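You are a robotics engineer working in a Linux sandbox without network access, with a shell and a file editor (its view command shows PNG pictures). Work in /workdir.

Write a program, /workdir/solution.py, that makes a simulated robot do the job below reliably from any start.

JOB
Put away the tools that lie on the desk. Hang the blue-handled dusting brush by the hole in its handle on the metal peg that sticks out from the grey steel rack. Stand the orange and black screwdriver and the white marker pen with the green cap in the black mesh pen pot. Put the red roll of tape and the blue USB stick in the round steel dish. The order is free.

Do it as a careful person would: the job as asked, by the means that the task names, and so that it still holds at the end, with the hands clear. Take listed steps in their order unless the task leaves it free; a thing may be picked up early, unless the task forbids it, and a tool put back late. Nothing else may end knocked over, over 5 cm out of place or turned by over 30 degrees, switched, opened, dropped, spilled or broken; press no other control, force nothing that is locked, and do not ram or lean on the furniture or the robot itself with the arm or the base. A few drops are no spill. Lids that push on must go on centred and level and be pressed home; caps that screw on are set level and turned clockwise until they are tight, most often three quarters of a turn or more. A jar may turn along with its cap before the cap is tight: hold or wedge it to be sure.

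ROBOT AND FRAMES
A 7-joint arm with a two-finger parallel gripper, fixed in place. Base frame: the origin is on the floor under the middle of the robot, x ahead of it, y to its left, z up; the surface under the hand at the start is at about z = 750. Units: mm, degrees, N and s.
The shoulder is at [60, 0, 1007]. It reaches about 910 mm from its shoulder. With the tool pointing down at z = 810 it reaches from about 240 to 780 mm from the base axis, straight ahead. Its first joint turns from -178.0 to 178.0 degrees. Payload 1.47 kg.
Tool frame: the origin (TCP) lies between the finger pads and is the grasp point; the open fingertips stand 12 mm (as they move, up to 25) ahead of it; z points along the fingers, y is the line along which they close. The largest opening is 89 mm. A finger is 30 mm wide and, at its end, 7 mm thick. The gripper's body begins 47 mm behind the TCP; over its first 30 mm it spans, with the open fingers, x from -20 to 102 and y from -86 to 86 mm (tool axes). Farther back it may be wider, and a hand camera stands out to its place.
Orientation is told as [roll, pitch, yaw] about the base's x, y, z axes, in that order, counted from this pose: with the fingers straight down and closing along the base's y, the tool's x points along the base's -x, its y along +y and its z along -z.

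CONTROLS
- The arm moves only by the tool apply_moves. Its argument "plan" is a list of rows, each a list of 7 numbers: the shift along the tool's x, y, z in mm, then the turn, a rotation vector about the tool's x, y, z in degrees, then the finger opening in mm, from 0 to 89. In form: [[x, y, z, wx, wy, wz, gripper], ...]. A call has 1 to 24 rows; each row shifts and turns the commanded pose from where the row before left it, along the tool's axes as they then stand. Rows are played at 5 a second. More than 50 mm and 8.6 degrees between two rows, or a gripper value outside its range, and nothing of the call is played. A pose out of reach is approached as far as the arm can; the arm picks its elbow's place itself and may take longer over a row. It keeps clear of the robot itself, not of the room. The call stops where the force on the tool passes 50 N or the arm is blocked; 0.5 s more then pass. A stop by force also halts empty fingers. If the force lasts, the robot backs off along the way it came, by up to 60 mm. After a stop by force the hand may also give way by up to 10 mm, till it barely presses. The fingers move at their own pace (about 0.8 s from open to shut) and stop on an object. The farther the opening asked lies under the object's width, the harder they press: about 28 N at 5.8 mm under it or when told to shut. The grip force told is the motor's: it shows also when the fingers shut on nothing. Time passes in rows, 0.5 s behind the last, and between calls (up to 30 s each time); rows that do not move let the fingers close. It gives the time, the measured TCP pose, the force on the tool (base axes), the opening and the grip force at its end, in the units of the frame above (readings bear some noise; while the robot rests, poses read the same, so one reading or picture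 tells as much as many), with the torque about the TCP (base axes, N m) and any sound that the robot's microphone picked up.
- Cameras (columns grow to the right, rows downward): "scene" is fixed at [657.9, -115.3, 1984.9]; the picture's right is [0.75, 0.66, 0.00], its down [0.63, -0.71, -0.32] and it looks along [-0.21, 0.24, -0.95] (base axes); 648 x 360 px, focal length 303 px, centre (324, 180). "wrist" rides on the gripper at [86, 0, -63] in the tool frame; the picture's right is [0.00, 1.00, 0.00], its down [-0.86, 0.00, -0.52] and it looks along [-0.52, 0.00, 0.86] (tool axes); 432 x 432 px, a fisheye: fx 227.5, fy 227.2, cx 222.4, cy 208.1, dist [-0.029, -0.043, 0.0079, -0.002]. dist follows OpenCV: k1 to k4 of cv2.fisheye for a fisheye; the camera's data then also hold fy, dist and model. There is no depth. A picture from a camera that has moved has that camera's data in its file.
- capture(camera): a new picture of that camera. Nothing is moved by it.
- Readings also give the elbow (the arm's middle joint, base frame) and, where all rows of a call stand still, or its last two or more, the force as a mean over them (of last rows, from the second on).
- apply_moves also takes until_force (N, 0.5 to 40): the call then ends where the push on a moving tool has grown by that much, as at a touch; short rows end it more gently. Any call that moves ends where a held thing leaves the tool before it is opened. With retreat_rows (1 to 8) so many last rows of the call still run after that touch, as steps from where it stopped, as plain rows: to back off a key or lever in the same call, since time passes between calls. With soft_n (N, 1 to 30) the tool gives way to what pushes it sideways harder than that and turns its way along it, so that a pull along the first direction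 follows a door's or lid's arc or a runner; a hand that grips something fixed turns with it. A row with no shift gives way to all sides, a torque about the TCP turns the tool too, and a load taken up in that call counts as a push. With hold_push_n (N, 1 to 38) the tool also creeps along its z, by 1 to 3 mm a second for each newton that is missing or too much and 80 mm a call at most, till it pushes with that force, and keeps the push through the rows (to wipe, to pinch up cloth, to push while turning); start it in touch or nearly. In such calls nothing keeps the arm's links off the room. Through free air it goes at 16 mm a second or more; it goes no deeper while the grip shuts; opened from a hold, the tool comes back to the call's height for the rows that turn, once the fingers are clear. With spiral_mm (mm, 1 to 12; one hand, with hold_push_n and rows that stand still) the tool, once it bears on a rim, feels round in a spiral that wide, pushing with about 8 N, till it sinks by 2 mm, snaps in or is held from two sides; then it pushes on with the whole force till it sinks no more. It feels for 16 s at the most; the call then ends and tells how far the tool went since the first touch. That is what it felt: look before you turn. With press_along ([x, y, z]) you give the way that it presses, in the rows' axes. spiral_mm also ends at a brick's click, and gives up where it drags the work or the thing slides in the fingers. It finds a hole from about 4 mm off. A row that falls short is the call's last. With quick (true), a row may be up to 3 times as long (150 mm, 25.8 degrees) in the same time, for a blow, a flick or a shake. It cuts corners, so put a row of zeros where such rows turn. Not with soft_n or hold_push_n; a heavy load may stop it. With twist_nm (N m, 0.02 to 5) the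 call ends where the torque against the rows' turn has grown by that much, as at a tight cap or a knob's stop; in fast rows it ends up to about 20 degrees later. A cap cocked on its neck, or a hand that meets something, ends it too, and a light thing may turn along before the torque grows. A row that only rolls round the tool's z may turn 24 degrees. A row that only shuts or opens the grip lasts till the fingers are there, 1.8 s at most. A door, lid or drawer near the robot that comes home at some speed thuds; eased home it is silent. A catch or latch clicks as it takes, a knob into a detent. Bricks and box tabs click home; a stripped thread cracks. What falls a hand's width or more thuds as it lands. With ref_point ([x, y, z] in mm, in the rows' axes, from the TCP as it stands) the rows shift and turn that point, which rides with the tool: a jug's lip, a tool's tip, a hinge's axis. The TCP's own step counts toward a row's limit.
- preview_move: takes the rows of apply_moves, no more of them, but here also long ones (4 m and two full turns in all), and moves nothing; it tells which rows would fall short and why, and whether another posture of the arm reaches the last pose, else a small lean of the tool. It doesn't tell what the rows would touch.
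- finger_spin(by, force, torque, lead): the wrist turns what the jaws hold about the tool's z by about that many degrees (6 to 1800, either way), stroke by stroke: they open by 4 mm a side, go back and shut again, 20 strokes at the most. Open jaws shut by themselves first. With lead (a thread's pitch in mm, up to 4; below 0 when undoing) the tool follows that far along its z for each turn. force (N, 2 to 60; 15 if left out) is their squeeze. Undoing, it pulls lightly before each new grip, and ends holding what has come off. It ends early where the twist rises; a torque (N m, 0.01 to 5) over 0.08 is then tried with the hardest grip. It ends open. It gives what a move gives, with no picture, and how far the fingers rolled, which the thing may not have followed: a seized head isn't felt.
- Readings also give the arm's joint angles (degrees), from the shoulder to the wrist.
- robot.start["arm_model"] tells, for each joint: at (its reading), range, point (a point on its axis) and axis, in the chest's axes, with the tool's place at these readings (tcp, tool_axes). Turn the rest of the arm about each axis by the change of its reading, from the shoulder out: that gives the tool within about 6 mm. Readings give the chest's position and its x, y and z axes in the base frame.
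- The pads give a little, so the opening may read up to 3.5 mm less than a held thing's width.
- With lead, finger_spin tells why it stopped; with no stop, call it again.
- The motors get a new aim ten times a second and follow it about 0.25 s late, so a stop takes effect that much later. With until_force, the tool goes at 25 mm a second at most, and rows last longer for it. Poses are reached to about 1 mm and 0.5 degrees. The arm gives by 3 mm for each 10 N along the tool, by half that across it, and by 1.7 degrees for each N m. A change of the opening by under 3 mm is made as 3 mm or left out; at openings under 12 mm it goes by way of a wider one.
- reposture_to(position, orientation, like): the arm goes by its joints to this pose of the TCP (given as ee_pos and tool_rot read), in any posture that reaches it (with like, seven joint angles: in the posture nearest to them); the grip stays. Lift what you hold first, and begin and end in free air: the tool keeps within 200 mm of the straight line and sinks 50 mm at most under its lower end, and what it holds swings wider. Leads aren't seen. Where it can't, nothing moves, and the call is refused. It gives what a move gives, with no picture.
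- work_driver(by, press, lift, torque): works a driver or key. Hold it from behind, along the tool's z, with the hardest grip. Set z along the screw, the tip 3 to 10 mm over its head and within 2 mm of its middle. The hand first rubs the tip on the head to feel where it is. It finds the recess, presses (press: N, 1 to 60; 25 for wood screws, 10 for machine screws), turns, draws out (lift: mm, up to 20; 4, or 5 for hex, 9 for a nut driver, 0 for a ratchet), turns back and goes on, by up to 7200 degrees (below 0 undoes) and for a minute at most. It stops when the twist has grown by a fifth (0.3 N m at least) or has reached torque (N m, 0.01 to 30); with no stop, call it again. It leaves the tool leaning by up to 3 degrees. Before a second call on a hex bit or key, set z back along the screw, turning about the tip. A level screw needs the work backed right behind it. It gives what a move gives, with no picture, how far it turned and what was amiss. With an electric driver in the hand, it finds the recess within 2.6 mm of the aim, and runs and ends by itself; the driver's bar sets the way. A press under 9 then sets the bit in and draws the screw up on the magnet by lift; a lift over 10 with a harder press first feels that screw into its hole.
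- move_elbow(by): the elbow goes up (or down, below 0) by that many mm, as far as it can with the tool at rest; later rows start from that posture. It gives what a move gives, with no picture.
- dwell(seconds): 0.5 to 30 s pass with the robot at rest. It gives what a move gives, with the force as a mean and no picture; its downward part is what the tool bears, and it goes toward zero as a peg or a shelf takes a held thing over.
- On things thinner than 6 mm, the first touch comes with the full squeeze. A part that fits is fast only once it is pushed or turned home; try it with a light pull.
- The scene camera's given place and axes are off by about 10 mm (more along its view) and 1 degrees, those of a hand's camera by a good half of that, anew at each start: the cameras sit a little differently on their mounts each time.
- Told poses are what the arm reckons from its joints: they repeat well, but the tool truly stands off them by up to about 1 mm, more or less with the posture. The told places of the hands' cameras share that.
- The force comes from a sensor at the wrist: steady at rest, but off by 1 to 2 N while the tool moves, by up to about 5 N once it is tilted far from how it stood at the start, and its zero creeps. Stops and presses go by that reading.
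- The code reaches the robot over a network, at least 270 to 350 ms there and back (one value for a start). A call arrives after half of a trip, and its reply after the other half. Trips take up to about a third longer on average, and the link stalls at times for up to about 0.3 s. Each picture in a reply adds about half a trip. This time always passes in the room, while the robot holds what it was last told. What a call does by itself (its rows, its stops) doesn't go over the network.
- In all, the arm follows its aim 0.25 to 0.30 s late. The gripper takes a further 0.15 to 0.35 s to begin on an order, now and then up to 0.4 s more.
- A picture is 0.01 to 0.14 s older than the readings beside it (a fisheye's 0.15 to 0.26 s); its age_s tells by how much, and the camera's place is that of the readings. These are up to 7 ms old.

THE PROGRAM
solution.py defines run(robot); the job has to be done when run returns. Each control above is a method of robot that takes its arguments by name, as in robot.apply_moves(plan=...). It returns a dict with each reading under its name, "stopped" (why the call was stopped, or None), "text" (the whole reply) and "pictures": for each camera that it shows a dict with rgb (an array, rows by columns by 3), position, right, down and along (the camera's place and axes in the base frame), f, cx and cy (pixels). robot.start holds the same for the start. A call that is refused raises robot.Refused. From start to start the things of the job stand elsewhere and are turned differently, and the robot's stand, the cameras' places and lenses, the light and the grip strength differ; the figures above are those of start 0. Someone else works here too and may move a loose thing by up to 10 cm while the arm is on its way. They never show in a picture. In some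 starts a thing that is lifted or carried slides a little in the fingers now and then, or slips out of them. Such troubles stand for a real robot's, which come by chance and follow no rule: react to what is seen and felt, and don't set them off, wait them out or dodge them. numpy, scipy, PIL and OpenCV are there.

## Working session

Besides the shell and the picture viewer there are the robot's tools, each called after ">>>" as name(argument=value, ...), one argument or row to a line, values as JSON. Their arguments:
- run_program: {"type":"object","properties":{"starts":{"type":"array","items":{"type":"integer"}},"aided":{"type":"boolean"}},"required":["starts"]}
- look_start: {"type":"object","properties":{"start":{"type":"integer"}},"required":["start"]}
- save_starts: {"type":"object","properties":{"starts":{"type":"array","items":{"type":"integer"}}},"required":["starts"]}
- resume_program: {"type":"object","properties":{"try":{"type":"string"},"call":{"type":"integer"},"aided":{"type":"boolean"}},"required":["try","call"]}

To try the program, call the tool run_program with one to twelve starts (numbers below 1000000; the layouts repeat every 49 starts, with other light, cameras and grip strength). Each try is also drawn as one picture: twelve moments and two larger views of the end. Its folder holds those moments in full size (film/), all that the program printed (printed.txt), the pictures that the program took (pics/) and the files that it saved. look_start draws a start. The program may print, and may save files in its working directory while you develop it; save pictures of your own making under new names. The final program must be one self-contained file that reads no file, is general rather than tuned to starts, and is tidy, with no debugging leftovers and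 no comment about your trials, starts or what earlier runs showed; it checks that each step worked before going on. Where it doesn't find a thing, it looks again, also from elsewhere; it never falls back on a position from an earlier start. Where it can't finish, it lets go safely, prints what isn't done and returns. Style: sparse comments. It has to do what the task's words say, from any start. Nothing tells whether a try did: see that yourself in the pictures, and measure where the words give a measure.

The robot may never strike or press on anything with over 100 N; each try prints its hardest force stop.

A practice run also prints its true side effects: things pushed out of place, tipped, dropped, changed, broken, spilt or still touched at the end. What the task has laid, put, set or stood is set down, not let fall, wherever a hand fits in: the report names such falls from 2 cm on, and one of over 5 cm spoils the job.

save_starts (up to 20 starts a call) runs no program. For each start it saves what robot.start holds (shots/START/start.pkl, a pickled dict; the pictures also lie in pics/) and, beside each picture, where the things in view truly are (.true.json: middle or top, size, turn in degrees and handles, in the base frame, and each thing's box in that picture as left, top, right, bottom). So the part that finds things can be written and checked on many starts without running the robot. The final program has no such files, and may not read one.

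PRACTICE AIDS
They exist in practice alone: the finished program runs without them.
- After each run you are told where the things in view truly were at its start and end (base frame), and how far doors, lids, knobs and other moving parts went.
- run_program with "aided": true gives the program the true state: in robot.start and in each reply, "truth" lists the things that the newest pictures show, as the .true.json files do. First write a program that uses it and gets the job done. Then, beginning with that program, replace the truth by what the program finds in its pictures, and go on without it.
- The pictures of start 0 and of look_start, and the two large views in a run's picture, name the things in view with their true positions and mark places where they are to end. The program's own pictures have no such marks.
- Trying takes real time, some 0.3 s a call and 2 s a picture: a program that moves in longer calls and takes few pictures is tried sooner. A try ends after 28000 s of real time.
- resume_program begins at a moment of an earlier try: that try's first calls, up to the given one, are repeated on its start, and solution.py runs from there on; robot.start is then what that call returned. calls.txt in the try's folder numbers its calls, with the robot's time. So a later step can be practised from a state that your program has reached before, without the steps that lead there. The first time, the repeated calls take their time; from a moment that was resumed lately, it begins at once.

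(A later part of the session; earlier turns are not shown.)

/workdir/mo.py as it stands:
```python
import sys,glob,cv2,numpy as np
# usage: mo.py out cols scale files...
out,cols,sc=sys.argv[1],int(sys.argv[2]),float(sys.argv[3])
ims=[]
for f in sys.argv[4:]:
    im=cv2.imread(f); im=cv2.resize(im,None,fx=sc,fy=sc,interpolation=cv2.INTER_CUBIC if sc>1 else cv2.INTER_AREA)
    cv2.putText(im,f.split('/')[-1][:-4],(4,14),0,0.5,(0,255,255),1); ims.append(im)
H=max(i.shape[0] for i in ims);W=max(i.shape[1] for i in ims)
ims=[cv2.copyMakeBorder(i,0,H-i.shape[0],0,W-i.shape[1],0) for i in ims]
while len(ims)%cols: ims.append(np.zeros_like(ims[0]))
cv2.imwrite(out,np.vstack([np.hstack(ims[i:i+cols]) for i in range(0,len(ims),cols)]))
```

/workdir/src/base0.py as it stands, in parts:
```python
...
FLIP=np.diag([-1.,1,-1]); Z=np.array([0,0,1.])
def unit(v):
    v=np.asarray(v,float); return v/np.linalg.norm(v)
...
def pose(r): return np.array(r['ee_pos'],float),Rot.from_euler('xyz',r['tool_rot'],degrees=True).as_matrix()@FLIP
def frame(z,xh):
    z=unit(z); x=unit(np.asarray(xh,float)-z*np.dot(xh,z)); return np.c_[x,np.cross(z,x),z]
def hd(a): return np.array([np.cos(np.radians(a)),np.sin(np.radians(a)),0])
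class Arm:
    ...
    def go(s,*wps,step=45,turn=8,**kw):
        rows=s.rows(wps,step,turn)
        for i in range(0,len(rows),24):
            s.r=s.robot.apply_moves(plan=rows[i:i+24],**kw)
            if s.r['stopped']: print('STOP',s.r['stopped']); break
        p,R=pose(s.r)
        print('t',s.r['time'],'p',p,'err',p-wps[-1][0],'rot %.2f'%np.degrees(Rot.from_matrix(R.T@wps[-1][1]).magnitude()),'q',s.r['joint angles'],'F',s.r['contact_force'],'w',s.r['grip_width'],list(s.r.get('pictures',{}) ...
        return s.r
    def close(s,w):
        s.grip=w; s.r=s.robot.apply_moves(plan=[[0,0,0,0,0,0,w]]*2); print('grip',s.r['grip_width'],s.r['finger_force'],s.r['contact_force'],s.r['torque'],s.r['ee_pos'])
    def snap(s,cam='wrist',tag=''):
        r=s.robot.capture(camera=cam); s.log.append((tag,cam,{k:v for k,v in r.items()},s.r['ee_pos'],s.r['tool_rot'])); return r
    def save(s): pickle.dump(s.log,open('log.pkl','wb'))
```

View /workdir/v/a.png

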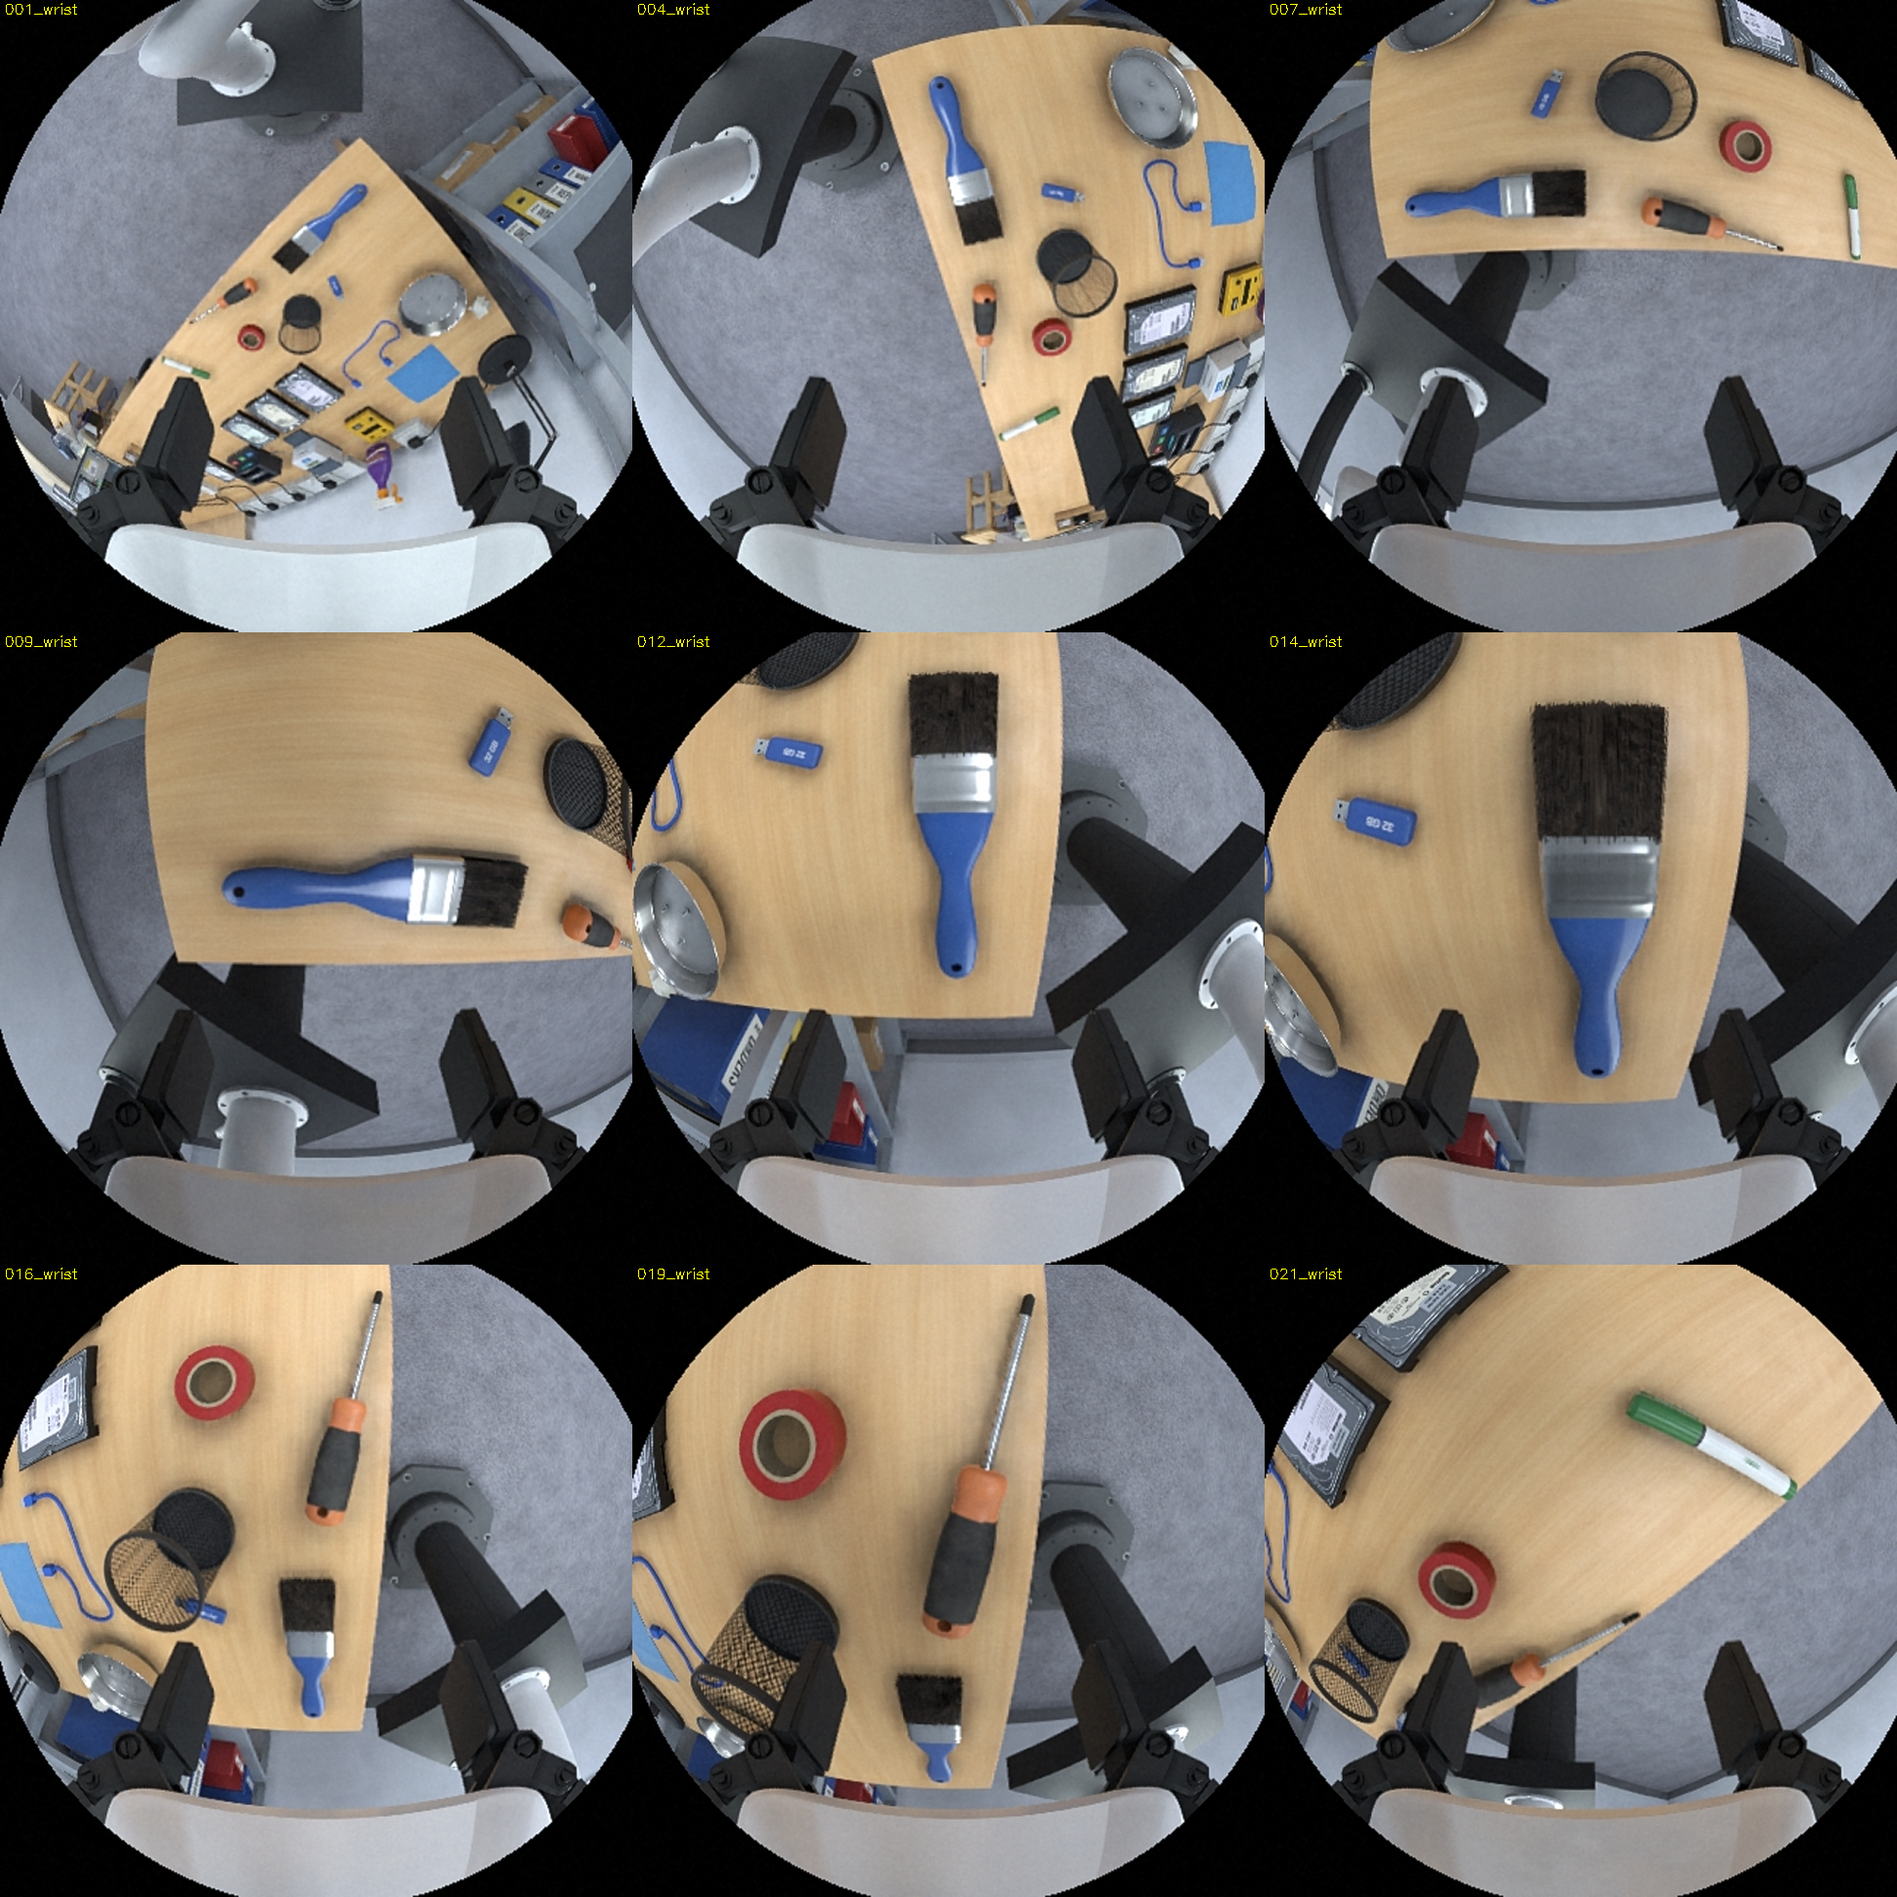

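View /workdir/v/b.png

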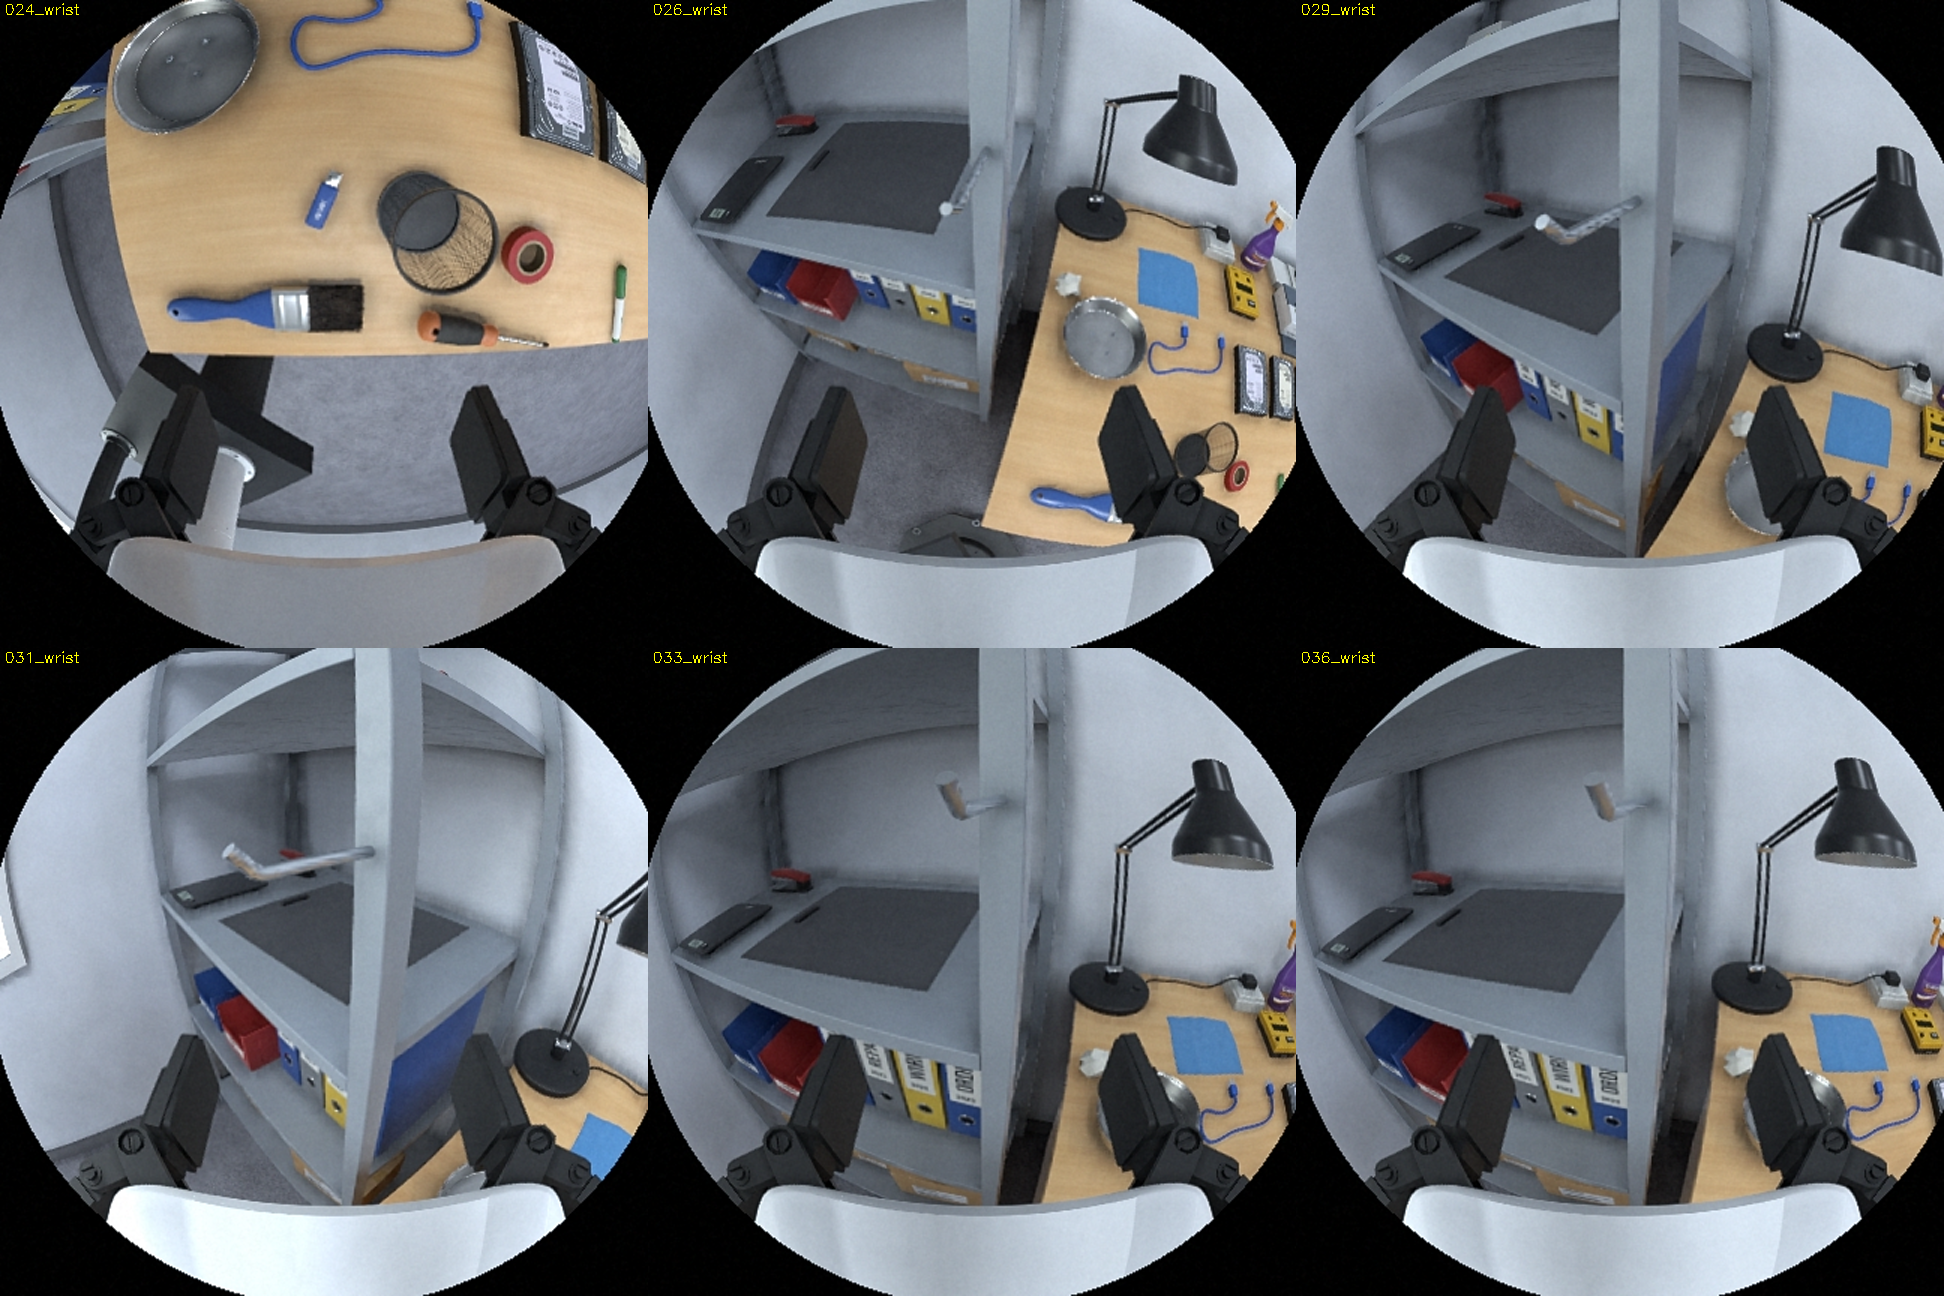

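View /workdir/runs/004_start0/film.png

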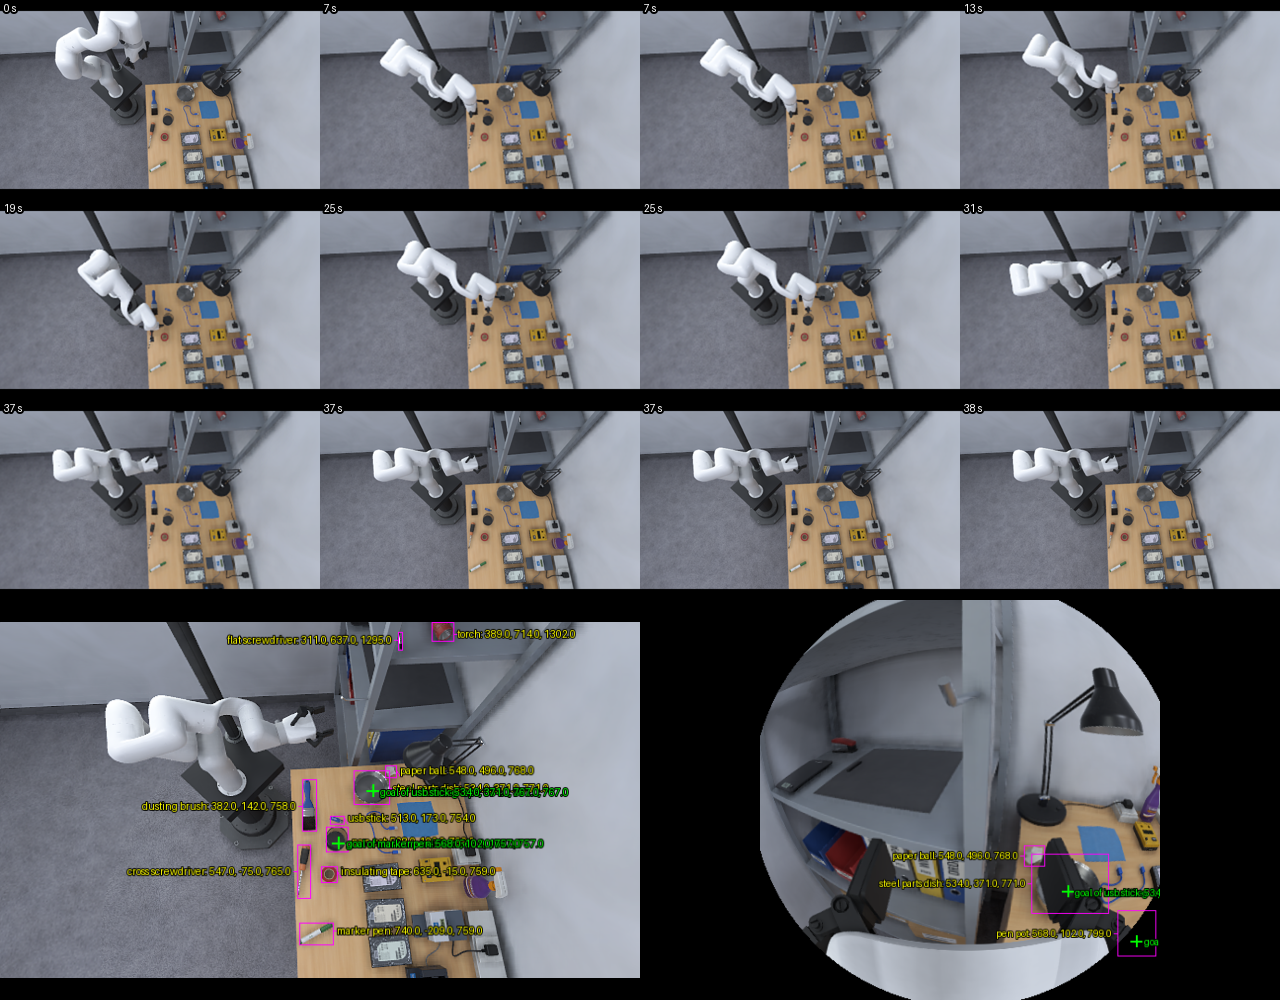

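```bash
cd /workdir; cat > cam0.py <<'E'
import numpy as np, cv2, pickle
from scipy.spatial.transform import Rotation as Rot
from scipy.optimize import least_squares
np.set_printoptions(precision=2,suppress=True,linewidth=200)
class View:
    def __init__(s,pic,fix=np.zeros(6)):
        s.pic=pic; s.rgb=pic['rgb']; s.p0=np.array(pic['position'],float)
        u,_,vt=np.linalg.svd(np.c_[pic['right'],pic['down'],pic['along']]); s.R0=u@vt
        s.f=np.array([pic['f'],pic.get('fy',pic['f'])]); s.c=np.array([pic['cx'],pic['cy']]); s.k=pic.get('dist')
        s.set(fix)
    def set(s,fix):
        s.p=s.p0+s.R0@fix[:3]; s.R=s.R0@Rot.from_rotvec(np.radians(fix[3:6])).as_matrix()
        if len(fix)>6:
            pic=s.pic
            s.f=np.array([pic['f'],pic['fy']])+fix[6]; s.c=np.array([pic['cx'],pic['cy']])+fix[7:9]
    def proj(s,P):
        q=(np.asarray(P,float)-s.p)@s.R
        r=np.hypot(q[...,0],q[...,1])+1e-9
        if s.k is None: return q[...,:2]/q[...,2:]*s.f+s.c
        t=np.minimum(np.arctan2(r,q[...,2]),1.4); t2=t*t;k=s.k
        td=t*(1+t2*(k[0]+t2*(k[1]+t2*(k[2]+t2*k[3]))))
        return q[...,:2]*(td/r)[...,None]*s.f+s.c
    def ray(s,px):
        m=(np.asarray(px,float)-s.c)/s.f
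        td=np.linalg.norm(m,axis=-1)+1e-9
        if s.k is None: t=np.arctan(td)
        else:
            t=td.copy();k=s.k
            for _ in range(12):
                t2=t*t; t=np.minimum(td/(1+t2*(k[0]+t2*(k[1]+t2*(k[2]+t2*k[3])))),1.4)
        d=np.concatenate([m*(np.sin(t)/td)[...,None],np.cos(t)[...,None]],-1)
        return d@s.R.T
    def hit(s,px,z):
        d=s.ray(px); return s.p+d*((z-s.p[2])/d[...,2])[...,None]
    def warp(s,o,ex,ey,w,h):
        g=np.asarray(o,float)+np.arange(w)[None,:,None]*ex+np.arange(h)[:,None,None]*ey
        px=s.proj(g).astype(np.float32)
        return cv2.remap(s.rgb,px[...,0],px[...,1],cv2.INTER_CUBIC),px
def tri(vs,pxs):
    A=np.zeros((3,3));b=np.zeros(3)
    for v,px in zip(vs,pxs):
        d=v.ray(np.array(px,float)); M=np.eye(3)-np.outer(d,d); A+=M;b+=M@v.p
    return np.linalg.solve(A,b)
E
cat > t3.py <<'E'
from cam0 import *
log=pickle.load(open('runs/004_start0/log.pkl','rb'))
print(log[1][2].keys())
V=[View(l[2]['pictures']['wrist']) for l in log if l[1]=='wrist']
for l in log:
    if l[1]!='wrist': continue
    R=Rot.from_euler('xyz',l[4],degrees=True).as_matrix()@np.diag([-1,1,-1]); v=View(l[2]['pictures']['wrist'])
    print(R.T@(v.p0-l[3]),R.T@v.R0[:,2]*100,R.T@v.R0[:,0]*100,v.pic['age_s'])
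def valid(px):
    x,y=px[...,0],px[...,1]
    return (np.hypot(x-222,y-208)<215)&(y<350)&(y>3)&(x<428)&~((y>245)&((x<155)|(x>290)))
sift=cv2.SIFT_create(contrastThreshold=0.01)
F=[]
for v in V[:10]:
    s=max(0.7,(v.p[2]-750)/227*0.6)
    n=int(min(900,3.0*(v.p[2]-750)/s))
    c=v.hit(np.array([222,160.]),750)
    o=c-np.array([n/2*s,-n/2*s,0])
    im,px=v.warp(o,np.array([s,0,0]),np.array([0,-s,0]),n,n)
    g=cv2.cvtColor(im,cv2.COLOR_RGB2GRAY)
    kp=sift.detect(g,valid(px).astype(np.uint8))
    seen={}
    for k in kp:
        k.angle=0; seen[k.pt]=k
    kp,de=sift.compute(g,list(seen.values()))
    P=np.array([o+[k.pt[0]*s,-k.pt[1]*s,0] for k in kp])
    F.append((P,de,v.proj(P),np.array([k.size*s for k in kp]))); print(len(P),n,s)
M=[]
for i in range(10):
  for j in range(i):
    Pa,da,pa,sa=F[i];Pb,db,pb,sb=F[j]
    D=np.sqrt(np.maximum(0,(da**2).sum(1)[:,None]+(db**2).sum(1)[None]-2*da@db.T))
    D[np.linalg.norm(Pa[:,None,:2]-Pb[None,:,:2],axis=2)>45]=1e4
    b=D.argmin(1); two=np.partition(D,1,axis=1)[:,:2]
    ok=(two[:,0]<0.75*two[:,1])&(two[:,0]<250)&(D.argmin(0)[b]==np.arange(len(b)))&(np.abs(np.log(sa/sb[b]))<0.4)&(sa<20)
    M.append((i,j,pa[ok],pb[b[ok]]))
print([len(m[2]) for m in M])
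def res(fix,full=False):
    for v in V: v.set(fix)
    out=[];zs=[]
    for i,j,a,b in M:
        if not len(a): continue
        da,db=V[i].ray(a),V[j].ray(b); n=np.cross(da,db); nn=np.linalg.norm(n,axis=1); w=V[j].p-V[i].p
        ta=(np.cross(w,db)*n).sum(1)/nn**2; tb=(np.cross(w,da)*n).sum(1)/nn**2
        out.append((n@w)/nn/np.hypot(ta,tb)*227); zs.append(V[i].p[2]+ta*da[:,2])
    if full: return np.concatenate(out),np.concatenate(zs)
    return np.concatenate(out)
for nf in(6,9):
    x=np.zeros(nf)
    for fs in(3,1,0.4):
        r=least_squares(res,x,loss='cauchy',f_scale=fs); x=r.x
    e,z=res(x,True); print(x,np.median(abs(e)),(abs(e)<1).mean(),len(e)); print(np.histogram(z[abs(e)<0.6],np.arange(740,785,2)))
E
python3 t3.py
```

```text
dict_keys(['stopped', 'text', 'taken', 'truth', 'pictures'])
[ 85.79  -0.2  -64.65] [-51.82   0.04  85.53] [ -0.05 100.    -0.08] 0.22
[ 85.98  -0.09 -64.45] [-51.8    0.42  85.53] [  0.21 100.    -0.36] 0.229
[ 86.18  -0.13 -64.05] [-51.52   0.23  85.71] [  0.26 100.    -0.11] 0.231
[ 85.97   0.79 -64.6 ] [-51.4   -0.1   85.78] [  0.03 100.     0.14] 0.211
[ 86.47  -0.22 -64.1 ] [-51.61  -0.11  85.65] [  0.15 100.     0.21] 0.213
[ 86.24   0.13 -64.25] [-51.56  -0.33  85.68] [  0.   100.     0.38] 0.215
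[ 86.52  -0.42 -64.45] [-51.5   -0.29  85.72] [ -0.04 100.     0.31] 0.218
[ 85.93  -0.39 -64.55] [-51.41  -0.36  85.77] [ -0.01 100.     0.42] 0.211
[ 86.24   0.04 -64.05] [-51.46  -0.19  85.74] [ -0.26 100.     0.07] 0.213
[ 86.32   0.32 -64.15] [-51.56   0.01  85.68] [ -0.06 100.    -0.05] 0.229
[ 87.1    0.43 -63.7 ] [-51.51   0.18  85.71] [  0.12 100.    -0.13] 0.224
[ 87.32   0.31 -63.33] [-51.6    0.04  85.66] [  0.12 100.     0.03] 0.23
[ 87.     0.05 -63.38] [-51.4    0.14  85.78] [  0.11 100.    -0.1 ] 0.22
[ 87.6    0.74 -62.97] [-51.56   0.14  85.68] [  0.05 100.    -0.14] 0.229
[ 87.3    0.28 -63.28] [-51.54   0.02  85.69] [  0.07 100.     0.02] 0.218
3310 900 1.5758590308370046
3299 900 1.0934801762114539
2193 900 0.966079295154185
1951 900 0.7
2260 900 0.7
1102 620 0.7
4347 900 0.7
2143 745 0.7
2279 900 0.7
2314 900 0.8336563876651985
[110, 16, 62, 17, 40, 52, 18, 43, 40, 42, 2, 13, 23, 17, 68, 25, 37, 54, 14, 6, 3, 4, 10, 31, 2, 5, 2, 201, 7, 21, 33, 1, 0, 0, 48, 20, 18, 63, 110, 49, 21, 7, 43, 12, 70]
[ -0.48   6.05 -17.74   0.02   0.07   0.21] 0.518693176761395 0.675 1480
(array([ 0,  2,  3,  4,  2,  0,  3,  7,  3,  8, 10, 24, 35, 50, 44, 38, 32, 44, 56, 15, 28, 21]), array([740, 742, 744, 746, 748, 750, 752, 754, 756, 758, 760, 762, 764, 766, 768, 770, 772, 774, 776, 778, 780, 782, 784]))
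[-0.5   0.9  -9.47 -0.33  0.24  0.2   1.06  0.52  1.74] 0.5071538690026552 0.6797297297297298 1480
(array([  2,   6,   3,   6,  12,  18,  38,  40,  50,  37,  36,  38,  54,  32,  22,  29,  35, 122,  25,  14,  10,   7]), array([740, 742, 744, 746, 748, 750, 752, 754, 756, 758, 760, 762, 764, 766, 768, 770, 772, 774, 776, 778, 780, 782, 784]))
```

```bash
cd /workdir; cat > src/kin0.py <<'E'
class Kin:
    def __init__(s,start):
        m=start['arm_model']; o=np.array(start['chest position'],float)
        s.at=np.array(m['at']); s.lo,s.hi=np.array(m['range']).T
        s.pt=np.array(m['point'])+o; s.ax=np.array([unit(a) for a in m['axis']])
        u,_,vt=np.linalg.svd(np.array(m['tool_axes']).T); s.R0=u@vt; s.p0=np.array(m['tcp'])+o
        s.K=np.array([np.cross(np.eye(3),a) for a in s.ax])
    def fk(s,q):
        d=np.radians(np.atleast_2d(q)-s.at); n=len(d)
        R=np.tile(np.eye(3),(n,1,1)); t=np.zeros((n,3)); P=np.zeros((n,7,3)); A=np.zeros((n,7,3))
        for j in range(7):
            P[:,j]=R@s.pt[j]+t; A[:,j]=R@s.ax[j]
            R=R@(np.eye(3)+np.sin(d[:,j])[:,None,None]*s.K[j]+(1-np.cos(d[:,j]))[:,None,None]*(s.K[j]@s.K[j]))
            t=P[:,j]-R@s.pt[j]
        return R@s.p0+t,R@s.R0,P,A
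    def ik(s,p,R,q,iters=40,pull=0.15):
        q=np.array(np.atleast_2d(q),float)
        for it in range(iters):
            pc,Rc,P,A=s.fk(q)
            e=np.c_[(p-pc)/300,Rot.from_matrix(R@Rc.transpose(0,2,1)).as_rotvec()]
            J=np.concatenate([np.cross(A,pc[:,None]-P)/300,A],2).transpose(0,2,1)
            Ji=J.transpose(0,2,1)@np.linalg.inv(J@J.transpose(0,2,1)+(0.01 if it<iters-8 else 0.0005)*np.eye(6))
            g=np.zeros_like(q); g[:,2]=-q[:,2]
            g+=4*(np.maximum(0,s.lo+25-q)-np.maximum(0,q-s.hi+25))
            g=np.radians(g)[...,None]*(pull if it<iters-8 else 0)
            dq=np.degrees((Ji@(e[...,None]-J@g)+g)[...,0])
            q=np.clip(q+dq*np.minimum(1,25/(np.abs(dq).max(1,keepdims=True)+1e-9)),s.lo,s.hi)
        return q,np.linalg.norm(e,axis=1)*300
    def solve(s,p,R,j6=1):
        az=np.degrees(np.arctan2(p[1],p[0]-60))
        seeds=np.array([[az,0,0,110,0,60*j6,j7] for j7 in(-120,0,120)])
        q,e=s.ik(np.array(p,float),R,seeds,60); i=np.argmin(e+0.003*np.abs(q[:,[2,4,6]]).sum(1)); return q[i],e[i]
def rpy(R): return Rot.from_matrix(R@FLIP).as_euler('xyz',degrees=True)
def jump(a,p,R,j6=1):
    q,e=a.kin.solve(p,R,j6); t=a.r['time']; t0=time.time()
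    try: a.r=a.robot.reposture_to(position=[float(x) for x in p],orientation=[float(x) for x in rpy(R)],like=[float(x) for x in q])
    except a.robot.Refused as ex: print('REFUSED',ex); return
    pp,RR=pose(a.r)
    print('jump dt %.1f real %.1f'%(a.r['time']-t,time.time()-t0),'e %.1f'%e,'want',q.round(),'got',np.round(a.r['joint angles']),'err',pp-p,'%.2f'%np.degrees(Rot.from_matrix(RR.T@R).magnitude()),'fk',a.kin.fk(a.r['joint angles'])[0][0]-pp,a.r['stopped'])
def settle(a,t=0.5):
    p0,R0=pose(a.r); a.r=a.robot.dwell(seconds=t); p,R=pose(a.r); print('  settle',p-p0,'%.2f'%np.degrees(Rot.from_matrix(R0.T@R).magnitude()),a.r['contact_force'],a.r['torque'])
CAM=np.array([86,0,-63.])
def camat(c,target,up):
    al=unit(np.array(target,float)-c); upv=unit(np.array(up,float)-al*np.dot(up,al))
    z=0.856*al+0.517*upv; R=frame(z,upv); return c-R@CAM,R
E
cat > src/e2.py <<'E'
def run(robot):
    a=Arm(robot); a.kin=Kin(robot.start)
    v=hd(45);u=hd(-45);peg=np.array([332,446,1124.]); O=np.array([600,100,750.])
    for c,t,up in [(O+350*Z-120*v,O+30*v,v),(O+330*Z-60*v-150*u,O,u),(O+330*Z-60*v+150*u,O,-u),(O+300*Z-40*v-20*u,O,-u),(O+300*Z-40*v+20*u,O,u),(O+260*Z-250*v,O,v),(O+330*Z+20*v,O-80*v,v),(O+300*Z-180*v+180*u,O+150*u,v)]:
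        p,R=camat(c,t,up); jump(a,p,R); settle(a); settle(a); a.snap()
    print(a.r['text'])
    for c,t,up in [(peg+170*Z-150*v+120*u,peg,Z),(peg+150*Z-100*v+20*u,peg-20*Z,v),(peg+130*Z-110*v-70*u,peg-20*Z,Z),(peg+70*Z-90*v-80*u,peg-30*Z-10*v,Z),(peg+50*Z-95*v,peg-30*Z-10*v,Z),(peg+40*Z-80*v+70*u,peg-30*Z-10*v,Z),(peg-0*Z-70*v+80*u,peg-40*Z-10*v,Z),(peg+120*Z-170*v+120*u,peg,Z)]:
        p,R=camat(c,t,up); a.go((p,R)) if c[2]<1280 and a.r['ee_pos'][2]>1050 and 0 else jump(a,p,R); settle(a); a.snap()
    a.snap('scene')
    jump(a,[350,170,950],frame(-Z,-u))
    b=np.array([382,142,0.])-45*u
    a.grip=50
    a.go((b+850*Z,frame(-Z,-u))); settle(a); a.snap()
    a.go((b+778*Z,frame(-Z,-u)),step=15,until_force=8); settle(a); a.snap()
    a.close(0); settle(a); a.snap()
    a.go((b+850*Z,frame(-Z,-u))); settle(a); a.snap()
    a.go((b+1000*Z+100*v+60*u,frame(-Z,-u))); settle(a); a.snap()
    a.go((b+1100*Z+100*v+60*u,frame(-Z+v,Z))); settle(a); a.snap(); a.snap('scene')
    a.save()
E
cat src/base0.py src/kin0.py src/e2.py > solution.py
```

```text
(no output)
```

>>> run_program(
  starts=[0],
  aided=true,
)

```text
start 0: the program ran to its end; ended at 113 s after 77 calls; force stops 2, the hardest at 50 N; side effects: paint brush is still touched; picture: runs/005_start0/film.png
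truly, at the start (base frame, mm): dusting brush middle [382.0, 142.0, 758.0], turned -45.0 degrees; rack peg top [332.0, 446.0, 1124.0], turned -45.0 degrees; cross screwdriver middle [547.0, -75.0, 765.0], turned -57.0 degrees; pen pot middle [568.0, 102.0, 799.0], turned -159.0 degrees; marker pen middle [740.0, -209.0, 759.0], turned 69.0 degrees; insulating tape middle [635.0, -15.0, 759.0], turned 80.0 degrees; steel parts dish middle [534.0, 371.0, 771.0], turned -45.0 degrees; usb stick middle [513.0, 173.0, 754.0], turned 22.0 degrees
truly, at the end (base frame, mm): dusting brush middle [454.0, 191.0, 1054.0], turned -135.0 degrees; rack peg top [332.0, 446.0, 1124.0], turned -45.0 degrees; cross screwdriver middle [547.0, -75.0, 765.0], turned -57.0 degrees; pen pot middle [645.0, 78.0, 799.0], turned -159.0 degrees; marker pen middle [740.0, -209.0, 759.0], turned 69.0 degrees; insulating tape middle [635.0, -15.0, 759.0], turned 80.0 degrees; steel parts dish middle [534.0, 371.0, 771.0], turned -45.0 degrees; usb stick middle [513.0, 173.0, 754.0], turned 22.0 degrees; patch lead middle [667.0, 256.0, 753.0]; left patch plug middle [713.0, 303.0, 757.0], turned -45.0 degrees
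truly, parts that move: cable test button slides from 0 (shut) to 2 (open) mm: -0 at the start, -0 to -0 on the way, -0 at the end; cable tester power switch slides from 0 (shut) to 12 (open) mm: 0 at the start, 0 to 0 on the way, 0 at the end
.  -1. 157.  49. -53. -25.] got [ 80. -10.   3. 157.  48. -53. -24.] err [ 0.3  -0.1   0.12] 0.17 fk [ 0.19 -0.3  -0.4 ] None
  settle [-0.2  0.   0.1] 0.10 [-0.5, 0.3, 0.3] [-0.04, 0.0, -0.1]
jump dt 2.8 real 1.1 e 0.0 want [ 24.  10.   2. 142. -69. -74.  26.] got [ 70.  -3. -10. 153.  -6. -62.  -1.] err [-27.23  65.03  54.62] 25.77 fk [ 0.14  0.36 -0.67] the force on the tool passed its limit at 50 N (the readings are from after the stop); the commanded pose is now the measured one
  settle [-0.1  0.  -0.1] 0.07 [-3.8, -4.2, 0.6] [0.02, -0.01, -0.34]
jump dt 1.9 real 0.8 e 0.0 want [  9.  31.  23. 133. -71. -82.  13.] got [ 69.  -2. -11. 153. -10. -64.  -2.] err [-30.51  46.02  74.85] 33.39 fk [ 0.23  0.06 -0.2 ] the force on the tool passed its limit at 50 N (the readings are from after the stop); the commanded pose is now the measured one
  settle [0.  0.  0.1] 0.11 [-3.6, -4.2, 0.5] [-0.13, 0.02, -0.42]
jump dt 2.7 real 1.1 e 0.0 want [ 18. -15.  -5. 154. -73. -75.  38.] got [ 18. -15.  -6. 154. -72. -75.  38.] err [-0.44  0.37 -0.49] 0.26 fk [ 0.21 -0.11  0.42] None
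  settle [0.1 0.1 0.2] 0.11 [-0.7, 0.2, 0.3] [-0.05, 0.01, -0.13]
jump dt 4.8 real 1.7 e 0.0 want [  30.  -25.    0.  144.    0.   61. -105.] got [  31.  -25.   -0.  144.   -0.   61. -104.] err [-0.3 -0.1 -0.2] 0.20 fk [0.29 0.1  0.18] None
t 89.5 p [350.1 174.1 850.1] err [-0.08  0.28  0.1 ] rot 0.32 q [31.0, -14.2, 0.0, 153.1, -0.1, 41.2, -104.2] F [0.1, -0.2, -0.1] w 49.9 []
  settle [-0.1 -0.2  0.2] 0.24 [-0.1, -0.2, 0.0] [0.03, 0.0, 0.0]
t 95.0 p [349.8 173.8 777.4] err [-0.38 -0.02 -0.6 ] rot 0.32 q [30.8, -1.3, 0.1, 156.1, -0.1, 25.1, -104.2] F [0.0, -0.1, -0.1] w 49.9 []
  settle [0.  0.  0.2] 0.10 [0.1, -0.3, 0.0] [0.04, 0.03, 0.01]
grip 26.7 28.0 [0.0, -0.1, 0.0] [0.02, 0.03, 0.0] [349.8, 173.8, 777.6]
  settle [0. 0. 0.] 0.00 [0.0, -0.2, -0.1] [0.02, 0.02, 0.0]
t 101.5 p [350.8 173.8 849.9] err [ 0.62 -0.02 -0.1 ] rot 0.24 q [30.7, -14.1, 0.2, 152.9, 0.1, 41.3, -104.0] F [-0.1, -0.3, -1.1] w 26.7 []
  settle [0.4 0.2 0.2] 0.10 [0.0, -0.2, -0.8] [0.05, 0.02, 0.01]
t 105.1 p [464.1 201.3 999.7] err [ 0.78 -0.8  -0.3 ] rot 0.37 q [28.6, -4.5, -2.1, 116.5, -0.1, 68.2, -108.2] F [0.0, -0.4, -0.9] w 26.1 []
  settle [-0.2  0.1 -0.1] 0.14 [0.0, -0.3, -0.9] [0.07, 0.03, 0.0]
t 110.4 p [ 463.   201.8 1100.2] err [-0.32 -0.3   0.2 ] rot 0.38 q [18.9, -32.9, 2.8, 142.7, 35.2, 32.4, -47.0] F [-0.6, 0.0, -0.8] w 26.1 []
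  settle [ 0.1  0.  -0.1] 0.00 [-0.3, 0.2, -0.7] [-0.02, -0.04, -0.05]
```

```bash
cd /workdir; cat runs/005_start0/printed.txt | head -60; ls runs/005_start0/pics/*wrist.png | wc -l; python3 mo.py v/a.png 4 1.1 $(ls runs/005_start0/pics/*wrist.png | sed -n 2,17p); python3 mo.py v/b.png 3 1.5 $(ls runs/005_start0/pics/*wrist.png | sed -n 18,30p)
```

```text
{'stopped': 'NoneType', 'text': 'str', 'time': 'float', 'ee_pos': 'list', 'tool_rot': 'list', 'contact_force': 'list', 'torque': 'list', 'grip_width': 'float', 'finger_force': 'float', 'joint angles': 'list', 'elbow': 'list', 'chest position': 'list', 'chest axes': 'list', 'truth': 'list', 'pictures': 'dict', 'arm_model': 'dict'}
jump dt 2.9 real 1.5 e 0.0 want [ 52. -38. -59. 150.  32.  20. -83.] got [ 52. -38. -58. 150.  32.  20. -83.] err [-0.38  0.02  0.2 ] 0.18 fk [0.27 0.38 0.05] None
  settle [0.1 0.3 0. ] 0.17 [-0.4, 0.2, 0.1] [-0.02, -0.04, -0.07]
  settle [0. 0. 0.] 0.00 [-0.4, 0.2, 0.2] [-0.03, -0.04, -0.08]
jump dt 5.7 real 2.3 e 0.0 want [ 46.  -8.   0. 137. -65.  65. 135.] got [ 45.  -8.   1. 137. -65.  65. 134.] err [ 0.1   0.19 -0.25] 0.44 fk [-0.12 -0.15 -0.56] None
  settle [ 0.1 -0.3 -0.1] 0.00 [-0.3, -0.3, -0.1] [0.02, -0.04, 0.06]
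  settle [0. 0. 0.] 0.00 [-0.2, -0.3, -0.2] [0.02, -0.04, 0.05]
REFUSED it found no way there; nothing moved
  settle [0. 0. 0.] 0.00 [-0.2, -0.3, -0.2] [0.01, -0.05, 0.05]
  settle [0. 0. 0.] 0.00 [-0.3, -0.3, 0.0] [0.03, -0.03, 0.05]
jump dt 7.0 real 2.8 e 0.0 want [  -4.   27.   -0.   83.   23.   87. -145.] got [  -5.   27.    2.   84.   22.   86. -145.] err [-0.14  0.37  0.13] 0.24 fk [ 0.16 -0.31 -0.36] None
  settle [-0.1 -0.1 -0.1] 0.10 [0.0, -0.2, -0.1] [0.03, 0.0, -0.02]
  settle [0. 0. 0.] 0.00 [-0.1, -0.1, -0.1] [0.03, 0.0, -0.02]
jump dt 6.0 real 2.5 e 0.0 want [ 17.  -2.   0. 129. -34.  39.  88.] got [ 19.  -2.  -2. 129. -34.  39.  88.] err [-0.53 -0.04  0.33] 0.22 fk [ 0.15 -0.66 -0.49] None
  settle [ 0.1 -0.2 -0.1] 0.10 [0.0, 0.0, -0.2] [0.0, -0.03, -0.01]
  settle [ 0.  -0.1  0. ] 0.00 [0.0, -0.1, -0.2] [0.01, -0.03, 0.0]
jump dt 3.7 real 1.6 e 0.0 want [-54.  32.   6. 140. -97. -73.   9.] got [-53.  31.   5. 140. -96. -73.   9.] err [-0.12 -0.12  0.27] 0.10 fk [0.28 0.63 0.4 ] None
  settle [ 0.1  0.  -0.1] 0.21 [-0.5, 0.3, 0.2] [-0.04, -0.03, -0.1]
  settle [0.  0.1 0. ] 0.00 [-0.5, 0.3, 0.2] [-0.04, -0.03, -0.11]
jump dt 4.1 real 1.7 e 0.0 want [  4.  -1.  -0. 117.  11.  54. -47.] got [ -2.  -1.   6. 117.  11.  54. -47.] err [-0.49  0.71 -0.04] 0.30 fk [ 0.2  -0.07 -0.22] None
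  settle [ 0.3 -0.5  0.1] 0.00 [0.0, -0.1, 0.0] [0.02, 0.0, 0.0]
  settle [0. 0. 0.] 0.00 [0.0, -0.1, 0.0] [0.02, 0.0, 0.0]
jump dt 4.1 real 1.6 e 0.0 want [  79. -102.  -83.  117.  -58.   51.  -38.] got [ 78. -95. -86. 118. -51.  46. -42.] err [-0.82 -0.31  0.99] 0.16 fk [ 0.13  0.78 -0.07] None
  settle [ 0.  -0.1  0. ] 0.00 [-0.3, 0.3, 0.1] [-0.04, -0.03, -0.07]
  settle [0.  0.1 0. ] 0.00 [-0.4, 0.2, 0.2] [-0.03, -0.03, -0.07]
time: 55.2
ee_pos: [602.5, -136.7, 946.0]
tool_rot: [-11.7, 61.5, -145.3]
contact_force: [-0.4, 0.2, 0.2]
mean force: [-0.34, 0.29, 0.21]
torque: [-0.03, -0.03, -0.07]
grip_width: 88.7
finger_force: 0.0
joint angles: [77.8, -94.8, -86.2, 118.2, -51.2, 45.7, -41.6]
elbow: [48.9, -297.0, 985.9]
chest position: [0.1, 0.0, 1007.0]
chest axes: [[1.0, 0.0, 0.0], [0.0, 1.0, 0.0], [0.0, 0.0, 1.0]]
jump dt 2.3 real 0.9 e 0.0 want [109. -91. -55. 152. -62.  27.   3.] got [101. -82. -54. 154. -45.  18.  -8.] err [-1.42 -0.77  0.64] 0.47 fk [ 0.59 -0.34  0.46] None
  settle [0.5 0.3 0. ] 0.51 [-0.5, 0.1, 0.2] [-0.02, -0.03, -0.08]
jump dt 2.9 real 1.3 e 0.0 want [ 42. -46.  19. 151.   2.  12.  21.] got [ 42. -46.  19. 151.   3.  13.  20.] err [-0.84 -0.71  0.23] 0.27 fk [ 0.71 -0.34  0.85] None
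  settle [-0.2 -0.1  0.7] 0.16 [-0.4, 0.1, 0.3] [-0.03, -0.02, -0.05]
REFUSED it found no way there; nothing moved
  settle [ 0.   0.  -0.1] 0.00 [-0.4, 0.1, 0.2] [-0.02, -0.03, -0.06]
REFUSED it found no way there; nothing moved
  settle [0. 0. 0.] 0.00 [-0.4, 0.1, 0.1] [-0.02, -0.04, -0.07]
jump dt 3.5 real 1.3 e 0.0 want [ 84. -10.  -1. 157.  49. -53. -25.] got [ 80. -10.   3. 157.  48. -53. -24.] err [ 0.3  -0.1   0.12] 0.17 fk [ 0.19 -0.3  -0.4 ] None
  settle [-0.2  0.   0.1] 0.10 [-0.5, 0.3, 0.3] [-0.04, 0.0, -0.1]
jump dt 2.8 real 1.1 e 0.0 want [ 24.  10.   2. 142. -69. -74.  26.] got [ 70.  -3. -10. 153.  -6. -62.  -1.] err [-27.23  65.03  54.62] 25.77 fk [ 0.14  0.36 -0.67] the force on the tool passed its limit at 50 N (the readings are from after the stop); the commanded pose is now the measured one
  settle [-0.1  0.  -0.1] 0.07 [-3.8, -4.2, 0.6] [0.02, -0.01, -0.34]
jump dt 1.9 real 0.8 e 0.0 want [  9.  31.  23. 133. -71. -82.  13.] got [ 69.  -2. -11. 153. -10. -64.  -2.] err [-30.51  46.02  74.85] 33.39 fk [ 0.23  0.06 -0.2 ] the force on the tool passed its limit at 50 N (the readings are from after the stop); the commanded pose is now the measured one
  settle [0.  0.  0.1] 0.11 [-3.6, -4.2, 0.5] [-0.13, 0.02, -0.42]
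jump dt 2.7 real 1.1 e 0.0 want [ 18. -15.  -5. 154. -73. -75.  38.] got [ 18. -15.  -6. 154. -72. -75.  38.] err [-0.44  0.37 -0.49] 0.26 fk [ 0.21 -0.11  0.42] None
  settle [0.1 0.1 0.2] 0.11 [-0.7, 0.2, 0.3] [-0.05, 0.01, -0.13]
jump dt 4.8 real 1.7 e 0.0 want [  30.  -25.    0.  144.    0.   61. -105.] got [  31.  -25.   -0.  144.   -0.   61. -104.] err [-0.3 -0.1 -0.2] 0.20 fk [0.29 0.1  0.18] None
t 89.5 p [350.1 174.1 850.1] err [-0.08  0.28  0.1 ] rot 0.32 q [31.0, -14.2, 0.0, 153.1, -0.1, 41.2, -104.2] F [0.1, -0.2, -0.1] w 49.9 []
  settle [-0.1 -0.2  0.2] 0.24 [-0.1, -0.2, 0.0] [0.03, 0.0, 0.0]
t 95.0 p [349.8 173.8 777.4] err [-0.38 -0.02 -0.6 ] rot 0.32 q [30.8, -1.3, 0.1, 156.1, -0.1, 25.1, -104.2] F [0.0, -0.1, -0.1] w 49.9 []
  settle [0.  0.  0.2] 0.10 [0.1, -0.3, 0.0] [0.04, 0.03, 0.01]
grip 26.7 28.0 [0.0, -0.1, 0.0] [0.02, 0.03, 0.0] [349.8, 173.8, 777.6]
  settle [0. 0. 0.] 0.00 [0.0, -0.2, -0.1] [0.02, 0.02, 0.0]
23
```

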